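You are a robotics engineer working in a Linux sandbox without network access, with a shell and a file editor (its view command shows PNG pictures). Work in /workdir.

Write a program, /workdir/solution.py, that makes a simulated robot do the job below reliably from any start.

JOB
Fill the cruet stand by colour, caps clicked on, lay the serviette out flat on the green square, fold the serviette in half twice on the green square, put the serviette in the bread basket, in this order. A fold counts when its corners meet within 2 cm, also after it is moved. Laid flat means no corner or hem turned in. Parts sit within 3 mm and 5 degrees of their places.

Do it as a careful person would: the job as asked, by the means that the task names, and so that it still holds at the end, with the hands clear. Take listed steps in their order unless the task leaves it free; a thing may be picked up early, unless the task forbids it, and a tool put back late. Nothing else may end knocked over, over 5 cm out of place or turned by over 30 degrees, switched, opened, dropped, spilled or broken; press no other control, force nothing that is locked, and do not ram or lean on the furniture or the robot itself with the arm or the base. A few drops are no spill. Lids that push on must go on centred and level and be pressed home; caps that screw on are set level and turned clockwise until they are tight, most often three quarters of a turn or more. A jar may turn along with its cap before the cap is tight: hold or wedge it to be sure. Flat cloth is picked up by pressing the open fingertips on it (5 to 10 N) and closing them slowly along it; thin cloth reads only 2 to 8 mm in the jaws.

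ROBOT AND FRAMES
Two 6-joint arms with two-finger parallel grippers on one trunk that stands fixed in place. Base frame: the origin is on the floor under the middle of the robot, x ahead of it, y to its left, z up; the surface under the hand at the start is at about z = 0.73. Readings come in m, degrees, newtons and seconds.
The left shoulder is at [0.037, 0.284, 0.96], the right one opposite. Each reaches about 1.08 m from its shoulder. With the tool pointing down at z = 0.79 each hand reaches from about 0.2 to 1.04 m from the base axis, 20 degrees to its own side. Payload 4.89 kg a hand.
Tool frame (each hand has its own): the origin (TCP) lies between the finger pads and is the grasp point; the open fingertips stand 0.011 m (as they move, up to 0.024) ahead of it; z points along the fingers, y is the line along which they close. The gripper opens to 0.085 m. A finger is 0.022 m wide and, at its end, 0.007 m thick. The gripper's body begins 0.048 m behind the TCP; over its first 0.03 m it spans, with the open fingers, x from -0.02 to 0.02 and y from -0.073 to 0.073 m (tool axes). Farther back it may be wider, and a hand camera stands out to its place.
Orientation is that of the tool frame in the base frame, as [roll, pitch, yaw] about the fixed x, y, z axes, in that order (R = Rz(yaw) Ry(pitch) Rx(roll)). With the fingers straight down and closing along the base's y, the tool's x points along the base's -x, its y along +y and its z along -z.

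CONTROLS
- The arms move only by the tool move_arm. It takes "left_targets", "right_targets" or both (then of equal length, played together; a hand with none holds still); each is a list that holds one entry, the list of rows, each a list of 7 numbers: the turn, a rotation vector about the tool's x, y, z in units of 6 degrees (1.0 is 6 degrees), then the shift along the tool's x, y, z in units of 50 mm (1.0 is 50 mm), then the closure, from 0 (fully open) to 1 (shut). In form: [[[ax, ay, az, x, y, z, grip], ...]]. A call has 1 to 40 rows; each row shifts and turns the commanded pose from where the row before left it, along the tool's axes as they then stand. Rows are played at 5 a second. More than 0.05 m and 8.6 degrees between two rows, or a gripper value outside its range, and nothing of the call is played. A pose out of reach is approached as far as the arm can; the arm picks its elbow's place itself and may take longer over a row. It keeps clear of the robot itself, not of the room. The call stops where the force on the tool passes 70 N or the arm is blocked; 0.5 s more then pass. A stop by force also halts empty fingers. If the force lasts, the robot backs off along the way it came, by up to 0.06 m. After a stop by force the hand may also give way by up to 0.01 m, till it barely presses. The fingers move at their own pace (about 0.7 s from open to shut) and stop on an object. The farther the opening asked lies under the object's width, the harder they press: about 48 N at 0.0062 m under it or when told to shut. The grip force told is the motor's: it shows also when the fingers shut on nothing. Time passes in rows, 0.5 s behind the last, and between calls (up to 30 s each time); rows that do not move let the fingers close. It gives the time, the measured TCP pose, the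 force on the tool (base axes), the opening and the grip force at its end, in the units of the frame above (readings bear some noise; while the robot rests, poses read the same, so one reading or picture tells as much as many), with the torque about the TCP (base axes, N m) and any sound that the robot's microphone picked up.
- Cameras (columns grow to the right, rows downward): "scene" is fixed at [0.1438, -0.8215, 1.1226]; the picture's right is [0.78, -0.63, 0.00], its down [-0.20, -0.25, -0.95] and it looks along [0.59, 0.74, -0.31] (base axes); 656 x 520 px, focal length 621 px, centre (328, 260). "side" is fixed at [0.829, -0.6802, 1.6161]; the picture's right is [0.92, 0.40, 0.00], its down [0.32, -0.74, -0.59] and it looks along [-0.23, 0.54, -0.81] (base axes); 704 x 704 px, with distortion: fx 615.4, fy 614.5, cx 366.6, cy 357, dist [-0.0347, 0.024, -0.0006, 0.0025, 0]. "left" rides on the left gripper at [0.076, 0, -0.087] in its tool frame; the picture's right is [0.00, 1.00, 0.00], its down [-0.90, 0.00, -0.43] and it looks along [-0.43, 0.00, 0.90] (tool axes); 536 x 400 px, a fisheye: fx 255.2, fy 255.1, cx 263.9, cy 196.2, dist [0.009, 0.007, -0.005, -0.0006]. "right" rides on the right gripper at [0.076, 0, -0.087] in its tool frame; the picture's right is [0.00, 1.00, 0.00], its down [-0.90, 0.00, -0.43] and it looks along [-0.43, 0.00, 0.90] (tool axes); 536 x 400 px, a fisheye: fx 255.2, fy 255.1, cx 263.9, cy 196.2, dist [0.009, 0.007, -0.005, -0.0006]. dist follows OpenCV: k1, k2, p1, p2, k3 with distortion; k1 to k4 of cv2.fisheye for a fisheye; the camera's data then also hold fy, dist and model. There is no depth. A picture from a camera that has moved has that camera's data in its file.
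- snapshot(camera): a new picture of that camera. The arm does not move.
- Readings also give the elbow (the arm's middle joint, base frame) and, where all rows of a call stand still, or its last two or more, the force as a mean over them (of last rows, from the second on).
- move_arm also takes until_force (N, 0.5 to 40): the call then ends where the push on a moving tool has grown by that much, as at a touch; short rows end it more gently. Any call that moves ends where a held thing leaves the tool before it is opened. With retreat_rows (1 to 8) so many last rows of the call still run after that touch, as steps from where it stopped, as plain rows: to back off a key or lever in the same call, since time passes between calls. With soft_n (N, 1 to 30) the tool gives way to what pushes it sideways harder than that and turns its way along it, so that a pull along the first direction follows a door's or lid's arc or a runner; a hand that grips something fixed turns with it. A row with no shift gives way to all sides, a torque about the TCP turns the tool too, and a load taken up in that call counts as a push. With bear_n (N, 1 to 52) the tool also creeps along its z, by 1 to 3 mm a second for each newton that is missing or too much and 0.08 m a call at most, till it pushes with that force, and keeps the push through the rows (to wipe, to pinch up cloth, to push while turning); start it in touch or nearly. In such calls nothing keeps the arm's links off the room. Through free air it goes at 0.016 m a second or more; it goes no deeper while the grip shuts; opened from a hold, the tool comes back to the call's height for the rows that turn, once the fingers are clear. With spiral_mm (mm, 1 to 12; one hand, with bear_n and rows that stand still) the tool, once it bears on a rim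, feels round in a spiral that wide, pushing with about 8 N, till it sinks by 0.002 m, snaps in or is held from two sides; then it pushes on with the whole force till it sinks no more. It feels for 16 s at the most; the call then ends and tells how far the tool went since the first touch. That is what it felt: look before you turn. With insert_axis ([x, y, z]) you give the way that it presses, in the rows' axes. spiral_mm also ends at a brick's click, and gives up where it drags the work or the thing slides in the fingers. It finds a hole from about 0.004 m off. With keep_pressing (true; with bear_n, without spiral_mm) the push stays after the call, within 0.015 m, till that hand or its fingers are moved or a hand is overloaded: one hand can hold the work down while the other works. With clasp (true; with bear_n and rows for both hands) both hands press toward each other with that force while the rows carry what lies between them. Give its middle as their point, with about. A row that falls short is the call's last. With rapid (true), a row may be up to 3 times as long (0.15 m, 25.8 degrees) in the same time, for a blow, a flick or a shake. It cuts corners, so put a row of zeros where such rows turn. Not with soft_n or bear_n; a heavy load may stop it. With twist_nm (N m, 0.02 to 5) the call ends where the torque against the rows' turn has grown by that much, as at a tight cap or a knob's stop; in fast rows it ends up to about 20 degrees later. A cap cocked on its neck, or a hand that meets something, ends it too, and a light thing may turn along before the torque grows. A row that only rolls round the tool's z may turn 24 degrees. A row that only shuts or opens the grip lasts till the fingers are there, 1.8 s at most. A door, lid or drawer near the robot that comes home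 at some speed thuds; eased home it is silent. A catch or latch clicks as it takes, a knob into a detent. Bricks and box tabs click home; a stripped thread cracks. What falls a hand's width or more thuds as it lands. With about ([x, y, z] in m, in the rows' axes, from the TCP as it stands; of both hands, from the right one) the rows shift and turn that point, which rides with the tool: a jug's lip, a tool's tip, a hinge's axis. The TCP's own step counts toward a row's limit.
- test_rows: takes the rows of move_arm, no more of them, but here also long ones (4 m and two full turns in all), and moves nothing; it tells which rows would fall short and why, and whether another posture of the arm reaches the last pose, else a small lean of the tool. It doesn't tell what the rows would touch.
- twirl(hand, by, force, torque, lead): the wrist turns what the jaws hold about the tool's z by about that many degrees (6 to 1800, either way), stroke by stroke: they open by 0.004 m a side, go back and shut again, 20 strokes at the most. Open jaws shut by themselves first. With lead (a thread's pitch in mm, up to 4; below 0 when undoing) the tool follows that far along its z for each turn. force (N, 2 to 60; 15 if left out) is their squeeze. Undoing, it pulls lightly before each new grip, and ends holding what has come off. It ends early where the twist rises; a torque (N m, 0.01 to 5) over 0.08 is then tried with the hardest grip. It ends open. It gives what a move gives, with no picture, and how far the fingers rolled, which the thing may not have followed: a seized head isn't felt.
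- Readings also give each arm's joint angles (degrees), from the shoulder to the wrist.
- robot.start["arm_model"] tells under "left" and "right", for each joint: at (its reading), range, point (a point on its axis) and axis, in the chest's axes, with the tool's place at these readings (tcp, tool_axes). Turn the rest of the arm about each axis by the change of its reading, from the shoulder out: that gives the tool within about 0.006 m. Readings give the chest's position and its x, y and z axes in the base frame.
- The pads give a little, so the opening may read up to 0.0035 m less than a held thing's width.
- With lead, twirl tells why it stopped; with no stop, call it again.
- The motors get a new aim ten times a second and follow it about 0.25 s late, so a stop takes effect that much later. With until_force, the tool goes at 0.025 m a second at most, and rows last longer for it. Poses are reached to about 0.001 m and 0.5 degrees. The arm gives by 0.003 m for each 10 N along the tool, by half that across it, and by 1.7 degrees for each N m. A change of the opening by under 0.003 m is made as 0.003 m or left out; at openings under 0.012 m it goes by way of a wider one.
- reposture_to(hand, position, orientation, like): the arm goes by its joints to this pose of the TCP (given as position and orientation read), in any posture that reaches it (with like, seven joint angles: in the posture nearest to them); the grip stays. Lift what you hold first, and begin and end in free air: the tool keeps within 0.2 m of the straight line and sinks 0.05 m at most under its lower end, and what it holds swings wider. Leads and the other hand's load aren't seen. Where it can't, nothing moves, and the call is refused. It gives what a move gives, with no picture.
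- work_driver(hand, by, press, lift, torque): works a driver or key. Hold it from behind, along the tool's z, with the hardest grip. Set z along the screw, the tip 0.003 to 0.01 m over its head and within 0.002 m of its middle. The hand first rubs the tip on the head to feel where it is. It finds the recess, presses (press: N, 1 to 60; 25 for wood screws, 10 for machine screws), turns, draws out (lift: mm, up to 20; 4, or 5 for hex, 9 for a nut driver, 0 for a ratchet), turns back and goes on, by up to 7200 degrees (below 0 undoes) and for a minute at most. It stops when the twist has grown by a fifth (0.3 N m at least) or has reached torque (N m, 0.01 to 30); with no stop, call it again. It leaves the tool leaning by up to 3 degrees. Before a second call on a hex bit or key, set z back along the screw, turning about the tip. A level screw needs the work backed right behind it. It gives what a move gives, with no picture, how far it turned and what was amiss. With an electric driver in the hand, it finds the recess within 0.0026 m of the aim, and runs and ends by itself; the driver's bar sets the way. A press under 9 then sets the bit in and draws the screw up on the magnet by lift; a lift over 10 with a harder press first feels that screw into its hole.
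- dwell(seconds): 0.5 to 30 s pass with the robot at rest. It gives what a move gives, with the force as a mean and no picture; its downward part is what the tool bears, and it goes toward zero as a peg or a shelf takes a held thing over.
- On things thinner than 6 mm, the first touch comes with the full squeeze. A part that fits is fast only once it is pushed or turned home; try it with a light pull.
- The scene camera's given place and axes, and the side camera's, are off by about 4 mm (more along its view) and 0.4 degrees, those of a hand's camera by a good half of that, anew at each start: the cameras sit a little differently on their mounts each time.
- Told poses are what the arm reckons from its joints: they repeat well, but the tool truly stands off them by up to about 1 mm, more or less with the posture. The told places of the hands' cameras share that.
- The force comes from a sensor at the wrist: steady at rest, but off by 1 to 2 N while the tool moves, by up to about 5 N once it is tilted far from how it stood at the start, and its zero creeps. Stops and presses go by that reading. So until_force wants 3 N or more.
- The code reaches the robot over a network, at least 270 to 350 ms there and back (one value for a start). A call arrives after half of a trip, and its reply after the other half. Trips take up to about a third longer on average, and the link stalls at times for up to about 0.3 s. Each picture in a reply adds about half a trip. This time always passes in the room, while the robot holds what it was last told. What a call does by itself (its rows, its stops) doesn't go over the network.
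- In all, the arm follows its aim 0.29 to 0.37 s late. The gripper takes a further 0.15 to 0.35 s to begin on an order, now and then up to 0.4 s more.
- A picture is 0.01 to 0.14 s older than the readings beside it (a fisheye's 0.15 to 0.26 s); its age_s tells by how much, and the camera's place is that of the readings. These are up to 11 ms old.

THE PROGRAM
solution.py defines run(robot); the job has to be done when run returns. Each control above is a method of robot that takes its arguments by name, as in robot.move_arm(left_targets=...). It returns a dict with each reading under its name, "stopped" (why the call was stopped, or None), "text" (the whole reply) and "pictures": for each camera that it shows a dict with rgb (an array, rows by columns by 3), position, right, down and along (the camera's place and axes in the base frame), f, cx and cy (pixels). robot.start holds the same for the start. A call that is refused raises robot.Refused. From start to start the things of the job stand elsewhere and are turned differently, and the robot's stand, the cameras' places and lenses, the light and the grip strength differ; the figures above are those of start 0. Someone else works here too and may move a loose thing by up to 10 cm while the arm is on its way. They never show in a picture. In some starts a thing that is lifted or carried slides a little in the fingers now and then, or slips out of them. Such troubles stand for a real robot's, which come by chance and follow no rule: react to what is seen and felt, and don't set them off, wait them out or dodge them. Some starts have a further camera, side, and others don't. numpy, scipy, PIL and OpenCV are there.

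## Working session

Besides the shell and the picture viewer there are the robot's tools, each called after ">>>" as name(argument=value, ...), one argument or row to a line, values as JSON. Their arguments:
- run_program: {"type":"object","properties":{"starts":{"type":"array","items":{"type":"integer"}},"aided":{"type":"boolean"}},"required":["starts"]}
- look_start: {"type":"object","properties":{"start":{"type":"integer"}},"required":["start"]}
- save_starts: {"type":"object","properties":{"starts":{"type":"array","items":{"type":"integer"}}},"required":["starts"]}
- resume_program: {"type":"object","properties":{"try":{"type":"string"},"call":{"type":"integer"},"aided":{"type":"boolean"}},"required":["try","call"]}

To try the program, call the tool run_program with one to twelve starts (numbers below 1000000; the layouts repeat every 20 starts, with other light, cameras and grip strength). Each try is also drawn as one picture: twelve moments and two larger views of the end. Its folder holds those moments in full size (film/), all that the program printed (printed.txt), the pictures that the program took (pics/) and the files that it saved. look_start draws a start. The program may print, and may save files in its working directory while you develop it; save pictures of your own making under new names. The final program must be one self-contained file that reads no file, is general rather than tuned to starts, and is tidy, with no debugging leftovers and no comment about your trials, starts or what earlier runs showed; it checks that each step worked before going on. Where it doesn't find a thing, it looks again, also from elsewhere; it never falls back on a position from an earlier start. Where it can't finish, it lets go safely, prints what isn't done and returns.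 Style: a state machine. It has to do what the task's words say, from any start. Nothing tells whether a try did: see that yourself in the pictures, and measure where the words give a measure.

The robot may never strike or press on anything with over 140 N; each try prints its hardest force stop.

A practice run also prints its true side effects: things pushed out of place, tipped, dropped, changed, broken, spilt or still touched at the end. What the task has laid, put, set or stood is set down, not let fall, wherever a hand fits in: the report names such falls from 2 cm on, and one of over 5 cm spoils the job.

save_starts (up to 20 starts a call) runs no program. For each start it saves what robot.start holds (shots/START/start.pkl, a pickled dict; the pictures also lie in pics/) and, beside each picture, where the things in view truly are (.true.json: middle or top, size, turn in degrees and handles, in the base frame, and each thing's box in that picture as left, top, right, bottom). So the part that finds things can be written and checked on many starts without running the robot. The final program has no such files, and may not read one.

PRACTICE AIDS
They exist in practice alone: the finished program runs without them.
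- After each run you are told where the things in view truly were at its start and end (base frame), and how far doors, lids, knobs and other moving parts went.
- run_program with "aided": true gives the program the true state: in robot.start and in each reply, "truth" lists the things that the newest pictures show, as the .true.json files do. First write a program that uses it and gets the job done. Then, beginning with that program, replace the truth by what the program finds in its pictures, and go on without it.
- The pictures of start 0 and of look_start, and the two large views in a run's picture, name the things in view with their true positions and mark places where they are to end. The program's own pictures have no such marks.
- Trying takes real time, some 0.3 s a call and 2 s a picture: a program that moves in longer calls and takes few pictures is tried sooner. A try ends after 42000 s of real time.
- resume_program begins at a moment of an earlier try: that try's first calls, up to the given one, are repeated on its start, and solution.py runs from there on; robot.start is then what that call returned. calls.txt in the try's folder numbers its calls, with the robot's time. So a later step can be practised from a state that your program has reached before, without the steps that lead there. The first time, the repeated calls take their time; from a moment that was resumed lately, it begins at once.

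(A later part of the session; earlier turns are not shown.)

```bash
cd /workdir/dev; cat p8_job.py; cat p3_cloth_vision.py
```

```text
# ---------------------------------------------------------------- the job

MOST_TRIES = 8
MOST_CLOTH_LOOKS = 75
CLOTH_STAGES = ((1, "laid flat on the green square"), (2, "folded once"), (4, "folded twice"), (np.inf, "in the basket"))


class Job:
    """The state machine: each state does one thing and returns the next state, or None at the end."""

    def __init__(self, robot):
        self.arms = Arms(robot)
        self.eyes = Eyes(self.arms)
        self.bench = Bench(self.arms, self.eyes)
        self.cruets, self.spreader, self.folder = Cruets(self.bench), Spreader(self.bench), Folder(self.bench)
        self.part = self.cloth = None
        self.looks = 0
        self.layers = 0         # 1 once the cloth lay flat on the green square, then 2 and 4

    def survey(self):
        self.bench.find_green()
        self.bench.feel_edge()
        return self.find_stand

    def find_stand(self):
        self.bench.find_basket()
        self.cruets.find_stand()
        return self.take_stock

    def take_stock(self):
        self.cruets.take_stock()
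        return self.pick_part

    def pick_part(self):
        cruets = self.cruets
        if not cruets.missing():
            return self.check_stand
        self.part = cruets.missing()[0]
        if len(cruets.tried[self.part]) >= MOST_TRIES:
            raise Stuck(f"the {self.part} won't go into its place")
        if self.part not in cruets.loose:
            return self.search_part
        return self.place_part if cruets.pick(self.part) else self.take_stock

    def search_part(self):
        lying = self.cruets.search(self.part)
        if lying:
            return self.turn_upright(1) if self.cruets.pick_lying(self.part, *lying) else self.take_stock
        if self.part not in self.cruets.loose:
            raise Stuck(f"the {self.part} is not to be seen on the table")
        return self.pick_part

    def turn_over(self):
        return self.turn_upright(2)

    def turn_upright(self, quarters):
        try:
            self.cruets.turn_upright(self.part, quarters)
        except Slipped:
            self.cruets.let_go(self.part)
            return self.take_stock
        return self.pick_part

    def place_part(self):
        try:
            if not self.cruets.place(self.part):
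                return self.turn_over
        except Slipped:
            return self.put_back
        return self.press_cap if self.part.name == "cap" else self.pick_part

    def press_cap(self):
        if -0.004 < self.cruets.press_home(self.part) < 0.001:
            return self.pick_part
        self.cruets.take_off(self.part)
        return self.put_back

    def put_back(self):
        self.cruets.put_back(self.part)
        return self.find_stand

    def check_stand(self):
        return self.pick_part if self.cruets.astray() else self.check_cloth

    def look_at_cloth(self):
        self.looks += 1
        if self.looks > MOST_CLOTH_LOOKS:
            raise Stuck("the serviette didn't come right")
        self.cloth = self.bench.look(CLOSE_HEIGHT if self.layers == 4 else LOOK_HEIGHT)
        return self.cloth

    def check_cloth(self):
        """Looks at the cloth and picks the step that it is ready for."""
        bench, folder, cloth = self.bench, self.folder, self.look_at_cloth()
        if self.layers == 2 and cloth.folded(4):
            self.layers = 4
            bench.find_basket()
        if self.layers == 4 and folder.keeps_shape(cloth):
            if bench.in_basket(cloth):
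                return None
            if bench.hand_for(cloth.centre) == "left":
                return self.corners_to_edge if folder.loose_corner(cloth) is None else self.put_in_basket
        if self.layers in (1, 2) and cloth.folded(2):
            self.layers = 2
            return self.turn_half if abs(folder.askew(cloth)) > 25 else self.bring_to_edge
        if cloth.flat(0.006 + 0.0006 * min(self.spreader.steps.count("square up"), 10)) and bench.on_green(cloth):
            self.layers = 1
            return self.bring_to_edge
        if self.layers:
            self.layers = 0
            self.spreader.start_afresh()
        return self.spread

    def spread(self):
        self.spreader.step(self.cloth)
        return self.check_cloth

    def turn_half(self):
        self.folder.turn_half(self.cloth)
        return self.check_cloth

    def bring_to_edge(self):
        self.folder.to_edge(self.cloth, self.layers)
        return self.fold if self.folder.hangs_well(self.look_at_cloth(), self.layers) else self.draw_back

    def draw_back(self):
        if self.bench.overhangs(self.cloth):
            self.folder.draw_back(self.cloth)
        return self.check_cloth

    def fold(self):
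        try:
            self.folder.fold(self.cloth, self.layers)
        except Slipped:
            self.look_at_cloth()
            return self.draw_back
        return self.check_cloth

    def corners_to_edge(self):
        self.folder.corners_to_edge(self.cloth)
        return self.check_cloth

    def put_in_basket(self):
        try:
            self.folder.into_basket(self.folder.loose_corner(self.cloth))
        except Slipped:
            self.spreader.set_down()
        return self.check_cloth

    def give_up(self, reason):
        """Sets down what the hands hold and tells what is left to do."""
        left = [f"the {part} is not in its place" for part in self.cruets.missing()]
        left += [f"the serviette is not {stage}" for layers, stage in CLOTH_STAGES if self.layers < layers]
        print(f"Stopped, as {reason}. Not done: {'; '.join(left)}.")
        if self.cruets.missing() and self.part in self.cruets.loose and self.cruets.holds(self.part):
            self.cruets.put_back(self.part)
        elif not self.cruets.missing() and any(map(self.bench.fingers.holds, HANDS)):
            self.spreader.set_down()


def run(robot):
    job = Job(robot)
    state = job.survey
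    try:
        while state:
            state = state()
        print("Done: the stand is filled and the folded serviette lies in the basket.")
    except (Stuck, robot.Refused) as reason:
        job.give_up(reason)
    for hand in HANDS:
        job.arms.park(hand)

# ---------------------------------------------------------------- finding the serviette

SIDE = 0.294                # the serviette's side
MARGINS = (0.023, 0.033)    # from a hem to the first white line of its print, on opposite sides


@dataclass
class Corner:
    """A corner of the cloth's outline; ahead and behind lead along its hems, anticlockwise and clockwise."""
    tip: np.ndarray
    ahead: np.ndarray
    behind: np.ndarray
    blunt: float
    margins: tuple = (0.0, 0.0)
    match: float = 0.0
    height: float = 0.0

    @property
    def inward(self):
        return unit(self.ahead + self.behind)


@dataclass
class Tuck:
    """The fold of a corner or hem that is turned in: a point of it, the way out from it and the flap's depth."""
    foot: np.ndarray
    out: np.ndarray
    depth: float
    hides_corner: bool


class Cloth:
    """The serviette as seen from above: its patch, its outline and those of its own corners that lie free."""

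    def __init__(self, plan, table, second=None):
        self.plan, self.table = plan, table
        yellow = (plan.blue < np.where(plan.rgb[..., 1] > GLARE, -0.14, -0.3)) & (plan.green > 0) & (plan.green < 0.33)
        near = lambda layer: ndimage.maximum_filter(layer, int(0.013 / plan.cell) | 1)
        wood = near(plan.light * ((plan.green < 0.085) & (plan.blue > -0.1)))
        white = plan.light > 0.05 + wood * near(plan.green > 0.38)      # brighter than where wood blurs into green
        like = (plan.green - 0.2 * plan.blue > 0.085) & (plan.green < 0.34) & ((plan.blue < -0.12) | white)
        patch = plan.best_patch(plan.tidy(plan.tidy(like & table, 0.002, 0.004), 0.009, 0.005), yellow)
        backed = plan.grown(plan.tidy(yellow, 0.001, 0.005), 0.017) | plan.grown(plan.tidy(patch, 0.001, 0.04), 0.009)
        self.mask = plan.best_patch(patch & backed, yellow)     # without thin, pale strips of something else
        self.area = self.mask.sum() * plan.cell ** 2
        self.found = (self.mask & yellow).sum() * plan.cell ** 2 > 0.002
        self.corners = []
        if not self.found:
            return
        self.points = plan.xy[self.mask]
        self.centre = self.points.mean(0)
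        self.whole = plan.seen[ndimage.binary_dilation(self.mask, iterations=3)].all()
        self.outline = plan.outline(self.mask)
        self.wedges = list(self.find_wedges())
        for corner in self.wedges:
            self.read_pattern(corner)
            if second is not None:
                corner.height = self.height_at(corner, second)
        self.corners = [c for c in self.wedges if c.match > 0.7 and c.height < 0.008 and c.blunt < 0.0105]

    def find_wedges(self):
        """Places where two straight stretches of the outline meet at about a right angle."""
        edge, span = self.outline, np.arange(8, 41)
        index = np.arange(len(edge))[:, None]
        sides = []
        for sign in (1, -1):
            stretch = edge[(index + sign * span) % len(edge)]
            middle = stretch.mean(1)
            way = np.einsum("k,ikj->ij", span - span.mean(), stretch)
            way /= np.linalg.norm(way, axis=1, keepdims=True)
            normal = np.stack([-way[:, 1], way[:, 0]], -1)
            sides.append((middle, way, np.einsum("ikj,ij->ik", stretch - middle[:, None], normal).std(1)))
        (a, ahead, rough_a), (b, behind, rough_b) = sides
        sine = ahead[:, 0] * behind[:, 1] - ahead[:, 1] * behind[:, 0]
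        along = ((b - a)[:, 0] * behind[:, 1] - (b - a)[:, 1] * behind[:, 0]) / np.maximum(sine, 0.1)
        tips = a + along[:, None] * ahead
        blunt = np.linalg.norm(tips - edge, axis=1)
        cost = np.where(sine > 0.88, blunt + 3 * (rough_a + rough_b), 1.0)
        for i in np.flatnonzero((cost == ndimage.minimum_filter1d(cost, 41, mode="wrap")) & (cost < 0.016)):
            yield Corner(tips[i], ahead[i], behind[i], blunt[i])

    def read_pattern(self, corner):
        """Compares the corner's print with that of the cloth's own corners."""
        steps = np.arange(0.005, 0.048, 0.0015)
        from_ahead, from_behind = np.meshgrid(steps, steps, indexing="ij")
        grid = corner.tip + from_behind[..., None] * corner.ahead + from_ahead[..., None] * corner.behind
        white = self.plan.sample(self.plan.blue, grid)
        white = unit((white - white.mean()).ravel())
        tried = [m + d for m in MARGINS for d in (-0.003, -0.0015, 0, 0.0015, 0.003)]
        for one, two in itertools.product(tried, tried):
            lines = np.exp(-((from_ahead - one) / 0.005) ** 2) + np.exp(-((from_behind - two) / 0.005) ** 2)
            match = white @ unit((lines - lines.mean()).ravel())
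            if match > corner.match:
                corner.match, corner.margins = match, (one, two)

    def height_at(self, corner, second):
        """The corner's height over the table, from its shift between two views."""
        steps = np.arange(-0.004, 0.04, 0.0015)
        grid = corner.tip + steps[:, None, None] * corner.ahead + steps[None, :, None] * corner.behind
        eye = self.plan.view.eye
        if second.sample(second.seen, grid).min() < 0.5:
            return 0.0
        look = lambda plan, where: np.stack([plan.sample(t, where) for t in (plan.green, plan.blue)])
        here, heights = look(self.plan, grid), np.arange(-0.004, 0.035, 0.001)
        unlike = [(look(second, grid + (eye - second.view.eye)[:2] * h / (eye[2] - TABLE - h)) - here).std((1, 2)).sum()
                  for h in heights]
        return float(heights[np.argmin(unlike)])

    @property
    def open(self):
        """Whether all four corners lie free and nearly as far apart as on the flat cloth."""
        tips = np.array([c.tip for c in self.corners]).reshape(-1, 2)
        sides = np.linalg.norm(tips - np.roll(tips, 1, 0), axis=1)
        return len(tips) == 4 and sides.min() > 0.88 * SIDE and self.area > 0.9 * SIDE ** 2

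    def flat(self, within):
        """Whether it lies as a full square with no corner or hem turned in."""
        if not self.open:
            return False
        tips, ideal = self.squared()
        square = Square(ideal.mean(0), bearing(ideal[1] - ideal[0]), (SIDE, SIDE))
        return (self.area > 0.98 * SIDE ** 2 and np.linalg.norm(tips - ideal, axis=1).max() < within
                and square.outside(self.outline).min() > -max(within, 0.009))

    def full_square(self):
        """The square of the whole cloth, laid so that its sides run along as much of the outline as they can."""
        squares = []
        for turn in Square.around(self.outline).turn + np.arange(-10, 11):
            axes = np.array([heading(turn), heading(turn + 90)])
            low, high = np.percentile(self.outline @ axes.T, (3, 97), axis=0)
            centres = itertools.product(*zip(low + SIDE / 2, high - SIDE / 2))
            squares += [Square(centre @ axes, turn, (SIDE, SIDE)) for centre in centres]
        return max(squares, key=lambda square: np.exp(-(square.outside(self.outline) / 0.004) ** 2).sum())

    def tucks(self, opposite=False):
        """For each corner of the full square (or of that which lacks the opposite hems), the edge that cuts most off it."""
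        square = self.full_square()
        if opposite:
            square.centre = 2 * Square.around(self.outline).centre - square.centre
        hull = cv2.approxPolyDP(cv2.convexHull(np.float32(self.outline * 1000)), 1.5, True)[:, 0] / 1000
        edges = [(a, b, -across(unit(b - a))) for a, b in zip(hull, np.roll(hull, -1, 0)) if gap(a, b) > 0.014]
        for signs in itertools.product((1, -1), repeat=2):
            tip = square.point(*signs * square.size / 2)
            a, b, out = max(edges, key=lambda edge: (tip - edge[0]) @ edge[2])
            foot = a + np.clip((tip - a) @ across(out), 0, gap(a, b)) * across(out)
            yield Tuck(foot, out, (tip - a) @ out, all(gap(corner.tip, foot) > 0.04 for corner in self.corners))

    def squared(self):
        """The four corners, and those of the true square that lies closest to them."""
        tips = np.array([c.tip for c in self.corners])
        middle = tips.mean(0)
        turn = bearing(sum(heading(bearing(tip - middle) - 90 * k) for k, tip in enumerate(tips)))
        return tips, np.array([middle + SIDE / np.sqrt(2) * heading(turn + 90 * k) for k in range(4)])

    def box(self):
        """The rectangle whose sides run along the outline."""
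        shape = lambda x: Square(x[:2], np.degrees(x[2]), x[3:])
        around = Square.around(self.outline)
        guess = [*around.centre, np.radians(around.turn), *(around.size - 0.004)]
        return shape(least_squares(lambda x: shape(x).outside(self.outline), guess, loss="soft_l1", f_scale=0.002).x)

    def core(self, depth):
        """The places on the cloth that lie at least so far inside its outline."""
        inside = ndimage.distance_transform_edt(self.mask) * self.plan.cell
        return self.plan.xy[inside >= min(depth, inside.max())]

    def rim(self, way, depth):
        """The last place so far inside the outline on the line from the cloth's middle along way."""
        core = self.core(depth) - self.centre
        return self.centre + core[np.argmax(core @ way - 3 * np.abs(core @ across(way)))]

    def ends(self, forward):
        """The corners of a rectangular outline as seen along a bearing: the near pair and the far pair, by hand."""
        box = self.box().facing(forward)
        local, pairs = box.local(self.outline), ({}, {})
        for (pair, end), hand in itertools.product(zip(pairs, (-1, 1)), HANDS):
            signs = np.array([end, SIGN[hand]])
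            beside = np.abs(box.size / 2 - local * signs - 0.025) < 0.015
            extents = [(local * signs)[beside[:, 1 - k] & (local[:, k] * signs[k] > 0), k] for k in (0, 1)]
            pair[hand] = box.point(*signs * [np.median(e) if len(e) else box.size[k] / 2 for k, e in enumerate(extents)])
        return pairs

    def roughness(self):
        """How far the outline strays from its rectangle."""
        return np.abs(self.box().outside(self.outline)).max()

    def folded(self, layers):
        """Whether the outline is the clean rectangle of two or four layers whose edges meet."""
        box = self.box()
        off = box.outside(self.outline)
        narrow, long = sorted(box.size)
        if layers == 2:
            return 0.138 < narrow < 0.155 and 0.285 < long < 0.308 and -0.009 < off.min() and np.percentile(off, 98) < 0.009
        return 0.136 < narrow and long < 0.16 and -0.013 < off.min() and off.max() < 0.009

    def hems(self):
        """Pairs of free corners that belong to the same hem, in anticlockwise order."""
        for a, b in itertools.permutations(self.corners, 2):
            way = unit(b.tip - a.tip)
            aligned = min(a.ahead @ way, -b.behind @ way) > 0.78
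            same_print = abs(a.margins[0] - b.margins[1]) < 0.0065
            if aligned and same_print and 0.10 < gap(a.tip, b.tip) < SIDE + 0.015:
                yield a, b

    def part_hems(self, shortest):
        """The same for a free corner and the place where one of its hems stops running straight."""
        for corner, sign in itertools.product(self.corners, (1, -1)):
            first = np.argmin(np.linalg.norm(self.outline - corner.tip, axis=1))
            run = self.outline[(first + sign * np.arange(10, 290)) % len(self.outline)] - corner.tip
            chords = [chord for k, chord in enumerate(run) if np.abs(run[:k + 1] @ across(unit(chord))).max() < 0.012
                      and unit(chord) @ (corner.ahead if sign > 0 else corner.behind) > 0.85]
            if chords and np.linalg.norm(chords[-1]) > shortest:
                way = unit(chords[-1])
                hems = (sign * across(way), -way)[::sign]
                end = Corner(corner.tip + chords[-1], *hems, 0.0, match=np.linalg.norm(chords[-1]) / SIDE)
                if self.plan.sample(self.mask, end.tip + np.outer((0.025, 0.055), end.inward)).min() > 0.5:
                    yield (corner, end)[::sign]
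```

```bash
cd /workdir/dev; sed -n 283,300p p7_cloth.py; cat p0_head.py; cat /tmp/ld.py; cat /tmp/film.py; grep -n "RIM\|class Plan" p*.py | grep -v p7_0 | grep -v p7_old
```

```text
        stages = [self.pair(xy, height, apart) for xy, height in self.path]
        return {h: [stage[h] for stage in stages] for h in HANDS}


class Spreader:
    """Works a crumpled cloth flat on the green square, a step at a time."""

    def __init__(self, bench):
        self.bench, self.arms, self.fingers = bench, bench.arms, bench.fingers
        self.steps = []
        self.best = 0.0         # the largest area so far
        self.stale = 0          # the steps since it last grew
        self.chance = np.random.default_rng(0)

    def streak(self, step):
        """How many times in a row this step was the last one taken."""
        return len(list(itertools.takewhile(step.__eq__, reversed(self.steps))))

"""Fills the cruet stand, lays the serviette flat, folds it twice and puts it in the bread basket.

Job, at the end of this file, is the state machine. Everything is found in the pictures of the hands' cameras,
and each step is checked by touch or by a new picture before the next one is chosen.
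Lengths are in metres, angles in degrees and places in the base frame, unless a comment says otherwise.
"""
import itertools
from dataclasses import dataclass, replace
from functools import cached_property

import cv2
import numpy as np
from scipy import ndimage
from scipy.optimize import least_squares
from scipy.spatial.transform import Rotation

TABLE = 0.73
HANDS = ("left", "right")
SIGN = {"left": 1, "right": -1}
UP = np.array([0.0, 0.0, 1.0])


class Stuck(Exception):
    """A step that can't be finished."""


class Slipped(Exception):
    """A thing isn't in the fingers as it should be."""


def unit(v):
    v = np.asarray(v, float)
    return v / max(np.linalg.norm(v), 1e-9)


def heading(degrees):
    return np.array([np.cos(np.radians(degrees)), np.sin(np.radians(degrees))])


def bearing(v):
    return float(np.degrees(np.arctan2(v[1], v[0])))


def wrap(degrees, period=360.0):
    return (degrees + period / 2) % period - period / 2


def across(v):
    """The vector turned a quarter turn anticlockwise."""
    return np.array([-v[1], v[0]])


def at(xy, z):
    return np.array([xy[0], xy[1], z], float)


def ramp(values, low, high):
    return np.clip((values - low) / (high - low), 0, 1)


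def other(hand):
    return "right" if hand == "left" else "left"


def gap(a, b):
    return float(np.linalg.norm(np.asarray(a)[:2] - np.asarray(b)[:2]))


import json,sys,glob,importlib; sys.path.insert(0,'/workdir')
import numpy as np, cv2
from PIL import Image
def build():
    import types
    src=''.join(open(f'/workdir/dev/{p}.py').read() for p in 'p0_head p1_motion p2_vision p3_cloth_vision p4_green p5_parts p6_cruets p7_cloth p8_job'.split())
    m=types.ModuleType('S'); sys.modules['S']=m; m.DEBUG=lambda *a:None; exec(compile(src,'S','exec'),m.__dict__); return m
S=build()
def pic(f):
    j=json.load(open(f[:-4]+'.json')); j['rgb']=np.array(Image.open(f).convert('RGB')); return j
def aimed(v): return v.points(np.array([264.,112.]),0.73)
from ld import *
import os
run,s,sc,cols=sys.argv[1],sys.argv[2],float(sys.argv[3]),int(sys.argv[4]); lo,hi=(int(sys.argv[5]),int(sys.argv[6])) if len(sys.argv)>5 else (0,9999)
d=f'/workdir/runs/{run}_start{s}'
T={}
for f in glob.glob(f'/workdir/shots/{int(s)%20}/pics/*.true.json'):
    j=json.load(open(f)); j=j if isinstance(j,list) else j.get('things',j)
    for t in j: T[t['name']]=t
G=np.array(T['green square']['top'][:2]); tiles=[]
fs=sorted(glob.glob(d+'/pics/*_left.png')+glob.glob(d+'/pics/*_right.png'),key=lambda f:int(os.path.basename(f).split('_')[0]))
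for f in fs:
    n=int(os.path.basename(f).split('_')[0])
    if not lo<=n<=hi: continue
    v=S.View(pic(f)); h=v.eye[2]-0.73
    if h<0.3 or n<14: continue
    xy=aimed(v); pl=S.Plan(v,xy,0.32); c=S.Cloth(pl,pl.xy[...,0]>G[0]-0.224)
    if 'right' in f and (not c.found or S.gap(c.centre,xy)>0.1): continue
    t=pl.rgb.clip(0,255).astype(np.uint8).copy(); px=lambda q:tuple(map(int,((np.asarray(q)[:2]-pl.origin)/pl.cell)[::-1].round()))
    if c.found:
        cs,_=cv2.findContours(c.mask.astype(np.uint8),cv2.RETR_EXTERNAL,cv2.CHAIN_APPROX_NONE); cv2.drawContours(t,cs,-1,(255,0,0),1)
        for k in c.corners: cv2.circle(t,px(k.tip),9,(0,0,0),2)
        b=c.box(); o=b.outside(c.outline)
        print(n,f[-8:-4],'A%.4f'%c.area,len(c.corners),len(list(c.hems())),'open',int(c.open),'flat',int(c.flat(0.008)),'f2',int(c.folded(2)),'f4',int(c.folded(4)),'box',b.size.round(3),round(b.turn),round(o.min(),3),round(o.max(),3),(b.centre-G).round(3),'lvl %.2f'%v.wood[2])
    t=t[100:540,100:540].copy(); cv2.putText(t,str(n),(5,428),0,1.6,(0,0,255),4); tiles.append(cv2.resize(t,None,fx=sc,fy=sc,interpolation=cv2.INTER_AREA))
while len(tiles)%cols: tiles.append(np.zeros_like(tiles[0]))
Image.fromarray(np.vstack([np.hstack(tiles[i:i+cols]) for i in range(0,len(tiles),cols)])).save(f'/tmp/f{s}.png')
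p2_vision.py:92:class Plan:
p4_green.py:4:RIM = TABLE + 0.04
p4_green.py:72:    plan = Plan(view, around, 0.4, RIM, 0.004)
p6_cruets.py:103:        things += [(self.bench.basket.point(*place), [(0.01, RIM - TABLE)])
```

```bash
cd /workdir/dev; cat p2_vision.py; cat p1_motion.py
```

```text
# ---------------------------------------------------------------- pictures

CAMERA_AT = np.array([0.076, 0.0, -0.087])      # a hand's camera in its tool frame
CLEAR_ROWS = 222                                # rows below this show the hand's own fingers
GLARE = 245                                     # a colour this bright may be cut off


def tones(rgb):
    """Log green over red, log blue over green and log green."""
    level = np.log(rgb + 4.0)
    return np.stack([level[..., 1] - level[..., 0], level[..., 2] - level[..., 1], level[..., 1]], -1)


def disc(size):
    return cv2.getStructuringElement(cv2.MORPH_ELLIPSE, (int(size) | 1,) * 2)


def wood_tones(rgb, brightest=np.inf):
    """The tones of the table's top in a picture."""
    colours = cv2.blur(rgb[:CLEAR_ROWS], (3, 3))[::2, ::2].reshape(-1, 3)
    tone = tones(colours[colours[:, 0] < brightest])
    like = tone[np.all((tone > [-0.42, -0.55, 4.0]) & (tone < [-0.1, -0.13, 6.5]), axis=1)]
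    return np.median(like, 0) if len(like) > 200 else np.array([-0.24, -0.32, 4.9])


def without_glare(rgb):
    """The picture with red and green put back where the wood is so bright that they are cut off."""
    wood, soft = wood_tones(rgb, GLARE), cv2.blur(rgb, (3, 3))
    green, blue, _ = np.moveaxis(tones(soft) - wood, -1, 0)
    cut = soft > GLARE
    like = np.where(cut[..., 1], np.abs(blue - 0.05) < 0.17, np.abs(blue + 0.06) < 0.18)
    like &= cut[..., 0] | (np.abs(green) < 0.1)
    labels, _ = ndimage.label(cv2.erode(np.uint8(like), disc(11)))
    plain = cv2.dilate(np.uint8((np.bincount(labels.ravel())[labels] > 40) & (labels > 0)), disc(11)) > 0
    rgb = rgb.copy()
    for channel, ratio in ((1, np.exp(-wood[1])), (0, np.exp(-wood[0]))):
        whole = np.maximum(rgb[..., channel], ratio * rgb[..., channel + 1])
        rgb[..., channel] = np.where(plain & cut[..., channel], whole, rgb[..., channel])
    return rgb


class View:
    """One picture from a hand's fisheye camera; mount is a correction of the camera's told place."""

    def __init__(self, picture, mount=np.zeros(6)):
        self.picture = picture
        told = np.array([picture[k] for k in ("right", "down", "along")], float).T
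        told = Rotation.from_matrix(told).as_matrix()
        self.axes = told @ Rotation.from_rotvec(mount[:3]).as_matrix()
        self.eye = np.array(picture["position"], float) + told @ mount[3:]
        self.focal = np.array([picture["f"], picture["fy"]])
        self.middle = np.array([picture["cx"], picture["cy"]])

    def bent(self, angle):
        k, square = self.picture["dist"], angle * angle
        return angle * (1 + square * (k[0] + square * (k[1] + square * (k[2] + square * k[3]))))

    def pixels(self, points):
        local = (points - self.eye) @ self.axes
        off = np.maximum(np.hypot(local[..., 0], local[..., 1]), 1e-9)
        return local[..., :2] * (self.bent(np.arctan2(off, local[..., 2])) / off)[..., None] * self.focal + self.middle

    def points(self, pixels, z):
        """Where the rays through the pixels meet the level z."""
        flat = (pixels - self.middle) / self.focal
        off = np.maximum(np.linalg.norm(flat, axis=-1), 1e-9)
        angle = off
        for _ in range(4):
            angle = angle + off - self.bent(angle)
        rays = np.concatenate([flat * (np.sin(angle) / off)[..., None], np.cos(angle)[..., None]], -1) @ self.axes.T
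        return self.eye[:2] + rays[..., :2] * ((z - self.eye[2]) / rays[..., 2])[..., None]

    def showing(self, xy, z=TABLE):
        """The pixels that show these places of one level."""
        return self.pixels(np.concatenate([xy, np.full_like(xy[..., :1], z)], -1)).astype(np.float32)

    def clear(self, pixels, between=False):
        """Whether the pixels show the room and not the hand; between adds those between its open fingers."""
        aside, row = np.abs(pixels[..., 0] - self.middle[0]), pixels[..., 1]
        last = CLEAR_ROWS + 60 * (between & (aside < 42))
        return (row > 2) & (row < last) & (np.linalg.norm(pixels - self.middle, axis=-1) < 245)

    @cached_property
    def rgb(self):
        return without_glare(np.array(self.picture["rgb"], np.float32))

    @cached_property
    def wood(self):
        return wood_tones(self.rgb)


class Plan:
    """A view redrawn as a map of one level; its tones are taken relative to the table's wood."""

    def __init__(self, view, centre, half, z=TABLE + 0.001, cell=0.001):
        count = int(2 * half / cell)
        self.view, self.cell, self.origin = view, cell, np.asarray(centre[:2]) - cell * (count - 1) / 2
        self.xy = self.origin + cell * np.moveaxis(np.indices((count, count)), 0, -1)
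        uv = view.showing(self.xy, z)
        self.rgb = cv2.remap(view.rgb, uv[..., 0], uv[..., 1], cv2.INTER_CUBIC).clip(0)
        self.seen = view.clear(uv)
        tone = tones(cv2.GaussianBlur(self.rgb, (0, 0), 0.0012 / cell)) - view.wood
        self.green, self.blue, self.light = np.moveaxis(tone, -1, 0)

    def sample(self, layer, points):
        cells = (np.asarray(points) - self.origin) / self.cell
        return ndimage.map_coordinates(layer.astype(np.float32), np.moveaxis(np.atleast_2d(cells), -1, 0), order=1)

    def tidy(self, mask, close, thin):
        mask = cv2.morphologyEx((mask & self.seen).astype(np.uint8), cv2.MORPH_CLOSE, disc(close / self.cell))
        return cv2.morphologyEx(mask, cv2.MORPH_OPEN, disc(thin / self.cell)) > 0

    def grown(self, mask, by):
        return cv2.dilate(mask.astype(np.uint8), disc(2 * by / self.cell)) > 0

    @staticmethod
    def best_patch(mask, weight):
        labels, count = ndimage.label(mask)
        if not count:
            return mask
        return ndimage.binary_fill_holes(labels == 1 + np.argmax(ndimage.sum(weight, labels, range(1, count + 1))))

    def outline(self, mask):
        """The edge of a patch, anticlockwise, with a point to each millimetre."""
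        edge = max(cv2.findContours(mask.astype(np.uint8), cv2.RETR_EXTERNAL, cv2.CHAIN_APPROX_NONE)[0], key=len)
        edge = ndimage.gaussian_filter1d(edge[:, 0, ::-1] * self.cell + self.origin, 1.0, axis=0, mode="wrap")
        if np.sum(edge[:, 0] * np.roll(edge[:, 1], -1) - edge[:, 1] * np.roll(edge[:, 0], -1)) < 0:
            edge = edge[::-1]
        run = np.r_[0, np.cumsum(np.linalg.norm(np.diff(edge, axis=0), axis=1))]
        return np.stack([np.interp(np.arange(0, run[-1], 0.001), run, edge[:, k]) for k in (0, 1)], -1)


class Eyes:
    """Takes pictures with the hands' cameras and learns how each truly sits on its hand."""

    def __init__(self, arms):
        self.arms = arms
        self.mount = {h: np.zeros(6) for h in HANDS}

    def take(self, hand):
        return View(self.arms.robot.snapshot(camera=hand)["pictures"][hand], self.mount[hand])

    def viewpoint(self, hand, xy, height, yaw=0.0):
        """The pose whose picture has xy amid its clear part, from as straight above as the arm reaches."""
        way = unit(xy - self.arms.base[hand][:2])
        for slant in range(0, 41, 2):
            pose = Pose(np.zeros(3), yaw, tuple(slant * way - 7 * heading(yaw)))
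            back, up = height * heading(90 - slant)
            pose = pose.shifted(at(xy - back * way, TABLE + up) - pose.axes @ CAMERA_AT)
            if self.arms.wrist(hand, pose)[2] < ARM_REACH:
                break
        return pose

    def look(self, hand, xy, height, yaw=0.0):
        self.arms.park(other(hand))
        self.arms.travel(hand, self.viewpoint(hand, xy, height, yaw))
        return self.take(hand)

    def calibrate(self, hand, sightings, misfit, guess):
        """Fits the camera's mount and a landmark's figures to (view, pixels, label) sightings of that landmark."""
        def residuals(x):
            errors = [misfit(x[6:], View(view.picture, x[:6]), pixels, label).ravel() for view, pixels, label in sightings]
            return np.concatenate([e / (0.0003 * np.sqrt(len(e))) for e in errors] + [x[:3] / 0.005, x[3:6] / 0.003])

        fit = least_squares(residuals, np.r_[self.mount[hand], guess], x_scale=0.001, loss="soft_l1")
        self.mount[hand] = fit.x[:6]
        return fit.x[6:]


# ---------------------------------------------------------------- arms

FULL_OPEN = 0.085
SHUT_TIP = 0.024            # the shut fingertips stand this far ahead of the TCP
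LINK = 0.057                # the fingers swing on links this long
ARM_REACH = 0.805           # shoulder to first wrist joint, elbow a little bent
TRAVEL = TABLE + 0.15       # fingertips at this height pass over everything on the table
OUT_OF_REACH = "out of reach"
CRAMPED = "would meet"
LOST = "the held thing left the tool"
GIVE = 0.00045              # m that the aim lies beyond the tool for each N of push


@dataclass(frozen=True)
class Pose:
    """A hand's pose: fingers down, turned by yaw, then pointing lean degrees towards x and y."""
    p: np.ndarray
    yaw: float = 0.0
    lean: tuple = (0.0, 0.0)
    opening: float = FULL_OPEN

    @property
    def axes(self):
        tilt = Rotation.from_rotvec([self.lean[1], -self.lean[0], 0], degrees=True)
        return (tilt * Rotation.from_euler("yz", [180, self.yaw], degrees=True)).as_matrix()

    @property
    def ahead(self):
        """How far the fingertips stand ahead of the TCP."""
        return SHUT_TIP - LINK + np.sqrt(LINK ** 2 - max(self.opening / 2 - 0.005, 0) ** 2)

    @property
    def tip(self):
        """The point midway between the fingertips, at the height of their lowest edge."""
        axes = self.axes
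        below = 0.011 * abs(axes[2, 0]) + (self.opening / 2 + 0.007) * abs(axes[2, 1])
        return self.p + self.ahead * axes[:, 2] - below * UP

    def tip_at(self, point):
        return replace(self, p=self.p + point - self.tip)

    def shifted(self, by):
        return replace(self, p=self.p + by)

    def raised(self, by):
        return self.shifted(by * UP)

    def to(self, xy, z):
        return replace(self, p=at(xy, z))

    def opened(self, opening):
        return replace(self, opening=opening)

    def spread(self, opening):
        """Another opening, with the fingertips kept at their height."""
        return self.opened(opening).tip_at(self.tip)

    def blend(self, other, s):
        mix = lambda a, b: np.asarray(a) * (1 - s) + np.asarray(b) * s
        return Pose(mix(self.p, other.p), float(mix(self.yaw, other.yaw)),
                    tuple(mix(self.lean, other.lean)), float(mix(self.opening, other.opening)))


class Arms:
    """Keeps the commanded poses and turns waypoints into rows."""

    def __init__(self, robot):
        self.robot = robot
        self.reply = robot.start
        chest = np.array(robot.start["chest position"])
        self.base = {h: chest + robot.start["arm_model"][h]["point"][0] for h in HANDS}
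        self.aim = {}
        self.emptied = set()        # hands that a held thing has left since they were last opened
        for h in HANDS:
            holding = robot.start[h + "_grip_force"] > 5
            self.aim[h] = Pose(np.zeros(3), opening=0.0 if holding else min(self.width(h), FULL_OPEN))
            self.aim[h] = self.measured(h)

    def width(self, hand):
        return self.reply[hand + "_grip_width"]

    def force(self, hand):
        return np.array(self.reply[hand + "_ft_force"])

    def measured(self, hand):
        axes = Rotation.from_euler("xyz", self.reply[hand + "_orientation"], degrees=True).as_matrix()
        lean = unit(axes[:2, 2]) * np.degrees(np.arccos(np.clip(-axes[2, 2], -1, 1)))
        upright = Rotation.from_rotvec([-lean[1], lean[0], 0], degrees=True).as_matrix() @ axes
        aim = self.aim[hand]
        yaw = aim.yaw + wrap(bearing(-upright[:2, 0]) - aim.yaw)
        return Pose(np.array(self.reply[hand + "_position"]), yaw, tuple(lean), aim.opening)

    def wrist(self, hand, pose):
        """The arm's bearing, its first wrist joint and that joint's distance from the shoulder."""
        z = pose.axes[:, 2]
        centre = pose.p - 0.242 * z - self.base[hand]
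        turn = bearing(centre) + SIGN[hand] * np.degrees(np.arcsin(min(0.134 / np.hypot(*centre[:2]), 1)))
        out = at(heading(turn), 0)
        radial = out @ centre * out + centre[2] * UP - 0.1 * unit(-z[2] * out + z @ out * UP)
        return turn, self.base[hand] + radial, float(np.linalg.norm(radial))

    def reaches(self, hand, pose):
        turn, _, stretch = self.wrist(hand, pose)
        return 0.2 < stretch < ARM_REACH and abs(pose.yaw - turn) < 160

    def within_reach(self, hand, pose, way=None):
        """The pose with the least added lean (along way, else away from the base) that the arm reaches."""
        way = unit((pose.p - self.base[hand])[:2] if way is None else way)
        for extra in range(0, 46, 2):
            leaning = replace(pose, lean=tuple(np.array(pose.lean) + extra * way)).tip_at(pose.tip)
            if self.wrist(hand, leaning)[2] < ARM_REACH:
                break
        return leaning

    def paths(self, legs, step, turn, rows=1):
        """For each hand the poses, row by row, that lead through its waypoints in step with the other's."""
        legs = {h: list(v) if isinstance(v, (list, tuple)) else [v] for h, v in legs.items()}
        paths = {h: [self.aim[h]] for h in legs}
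        for i in range(max(map(len, legs.values()))):
            ends = {h: (paths[h][-1], v[min(i, len(v) - 1)]) for h, v in legs.items()}
            count = max(max(rows, np.linalg.norm(b.p - a.p) / step, np.hypot(b.yaw - a.yaw, gap(b.lean, a.lean)) / turn)
                        for a, b in ends.values())
            count = int(np.ceil(count - 1e-6))
            for h, (a, b) in ends.items():
                paths[h] += [a.blend(b, (k + 1) / count) for k in range(count)]
        return paths

    def targets(self, paths):
        return {h + "_targets": [[self.row(a, b) for a, b in zip(path, path[1:])]] for h, path in paths.items()}

    def can_go(self, legs):
        """Whether the arms get through these waypoints without meeting their limits or the robot."""
        for step in np.arange(0.04, 0.5, 0.02):
            paths = self.paths(legs, step, 300 * step)
            if all(len(path) <= 41 for path in paths.values()):
                break
        return "fall short" not in self.robot.test_rows(**self.targets(paths))["text"]

    def move(self, legs, step=0.045, rows=1, **options):
        """Moves each hand in legs through its pose or list of poses; returns why it stopped, or None."""
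        paths = self.paths(legs, step, 8.0, rows)
        while True:
            pieces = {h: path[:41] for h, path in paths.items()}
            self.reply = self.robot.move_arm(**self.targets(pieces), **options)
            for h, path in pieces.items():
                self.settle(h, path, options)
            rest = {h: path[41:] for h, path in paths.items()}
            if self.reply["stopped"] or not any(rest.values()):
                return self.reply["stopped"] or (OUT_OF_REACH if OUT_OF_REACH in self.reply["text"] else None)
            paths = self.paths(rest, 0.049, 8.5)

    @staticmethod
    def row(a, b):
        turn = Rotation.from_matrix(a.axes.T @ b.axes).as_rotvec(degrees=True) / 6
        shift = a.axes.T @ (b.p - a.p) / 0.05
        return [*map(float, turn), *map(float, shift), float(np.clip(1 - b.opening / FULL_OPEN, 0, 1))]

    def settle(self, hand, path, options):
        """Works out where the commanded pose lies after a call."""
        aim = self.aim[hand] = path[-1]
        now = self.measured(hand)
        if f"({hand} hand): {LOST}" in (self.reply["stopped"] or ""):
            self.emptied.add(hand)
        elif path[0].opening > 0.001:
            self.emptied.discard(hand)
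        if self.reply["stopped"]:
            nearest = min(reversed(path), key=lambda pose: np.linalg.norm(pose.p - now.p))
            self.aim[hand] = now.opened(nearest.opening)
        elif f"{hand} hand {OUT_OF_REACH}" in self.reply["text"]:
            self.aim[hand] = now
        elif "bear_n" in options:
            z = aim.axes[:, 2]
            self.aim[hand] = aim.shifted(((now.p - aim.p) @ z - GIVE * (self.force(hand) @ z)) * z)
        elif np.linalg.norm(self.force(hand)) < 3:
            askew = np.hypot(now.yaw - aim.yaw, gap(now.lean, aim.lean)) > 0.5
            self.aim[hand] = now if askew else replace(aim, p=now.p)

    def heard(self):
        return str(self.reply.get("heard") or "")

    def rise(self, hands, by, step=0.03):
        return self.move({h: self.within_reach(h, self.aim[h].raised(by)) for h in hands}, step)

    def over(self, hand, pose):
        """The waypoints that lead up, across above everything on the table, and down to the pose."""
        return [self.within_reach(hand, end.raised(max(TRAVEL - end.tip[2], 0))) for end in (self.aim[hand], pose)] + [pose]

    def travel(self, hand, pose):
        """Goes to the pose over everything on the table; an arm that is cramped against the robot steps outwards first."""
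        for _ in range(3):
            self.move({hand: self.over(hand, pose) + [pose]})
            if CRAMPED not in self.reply["text"] or np.linalg.norm(self.aim[hand].p - pose.p) < 0.03:
                break
            self.move({hand: self.aim[hand].shifted(at((0, 0.03 * SIGN[hand]), 0))}, 0.012)

    def parked(self, hand):
        side = SIGN[hand]
        return Pose(at(self.base[hand][:2] + [0.42, 0.12 + 0.08 * side], TABLE + 0.33), -45.0 * side, opening=0.04)

    def park(self, hand):
        if np.linalg.norm(self.aim[hand].p - self.parked(hand).p) > 0.02:
            self.travel(hand, self.parked(hand))
```

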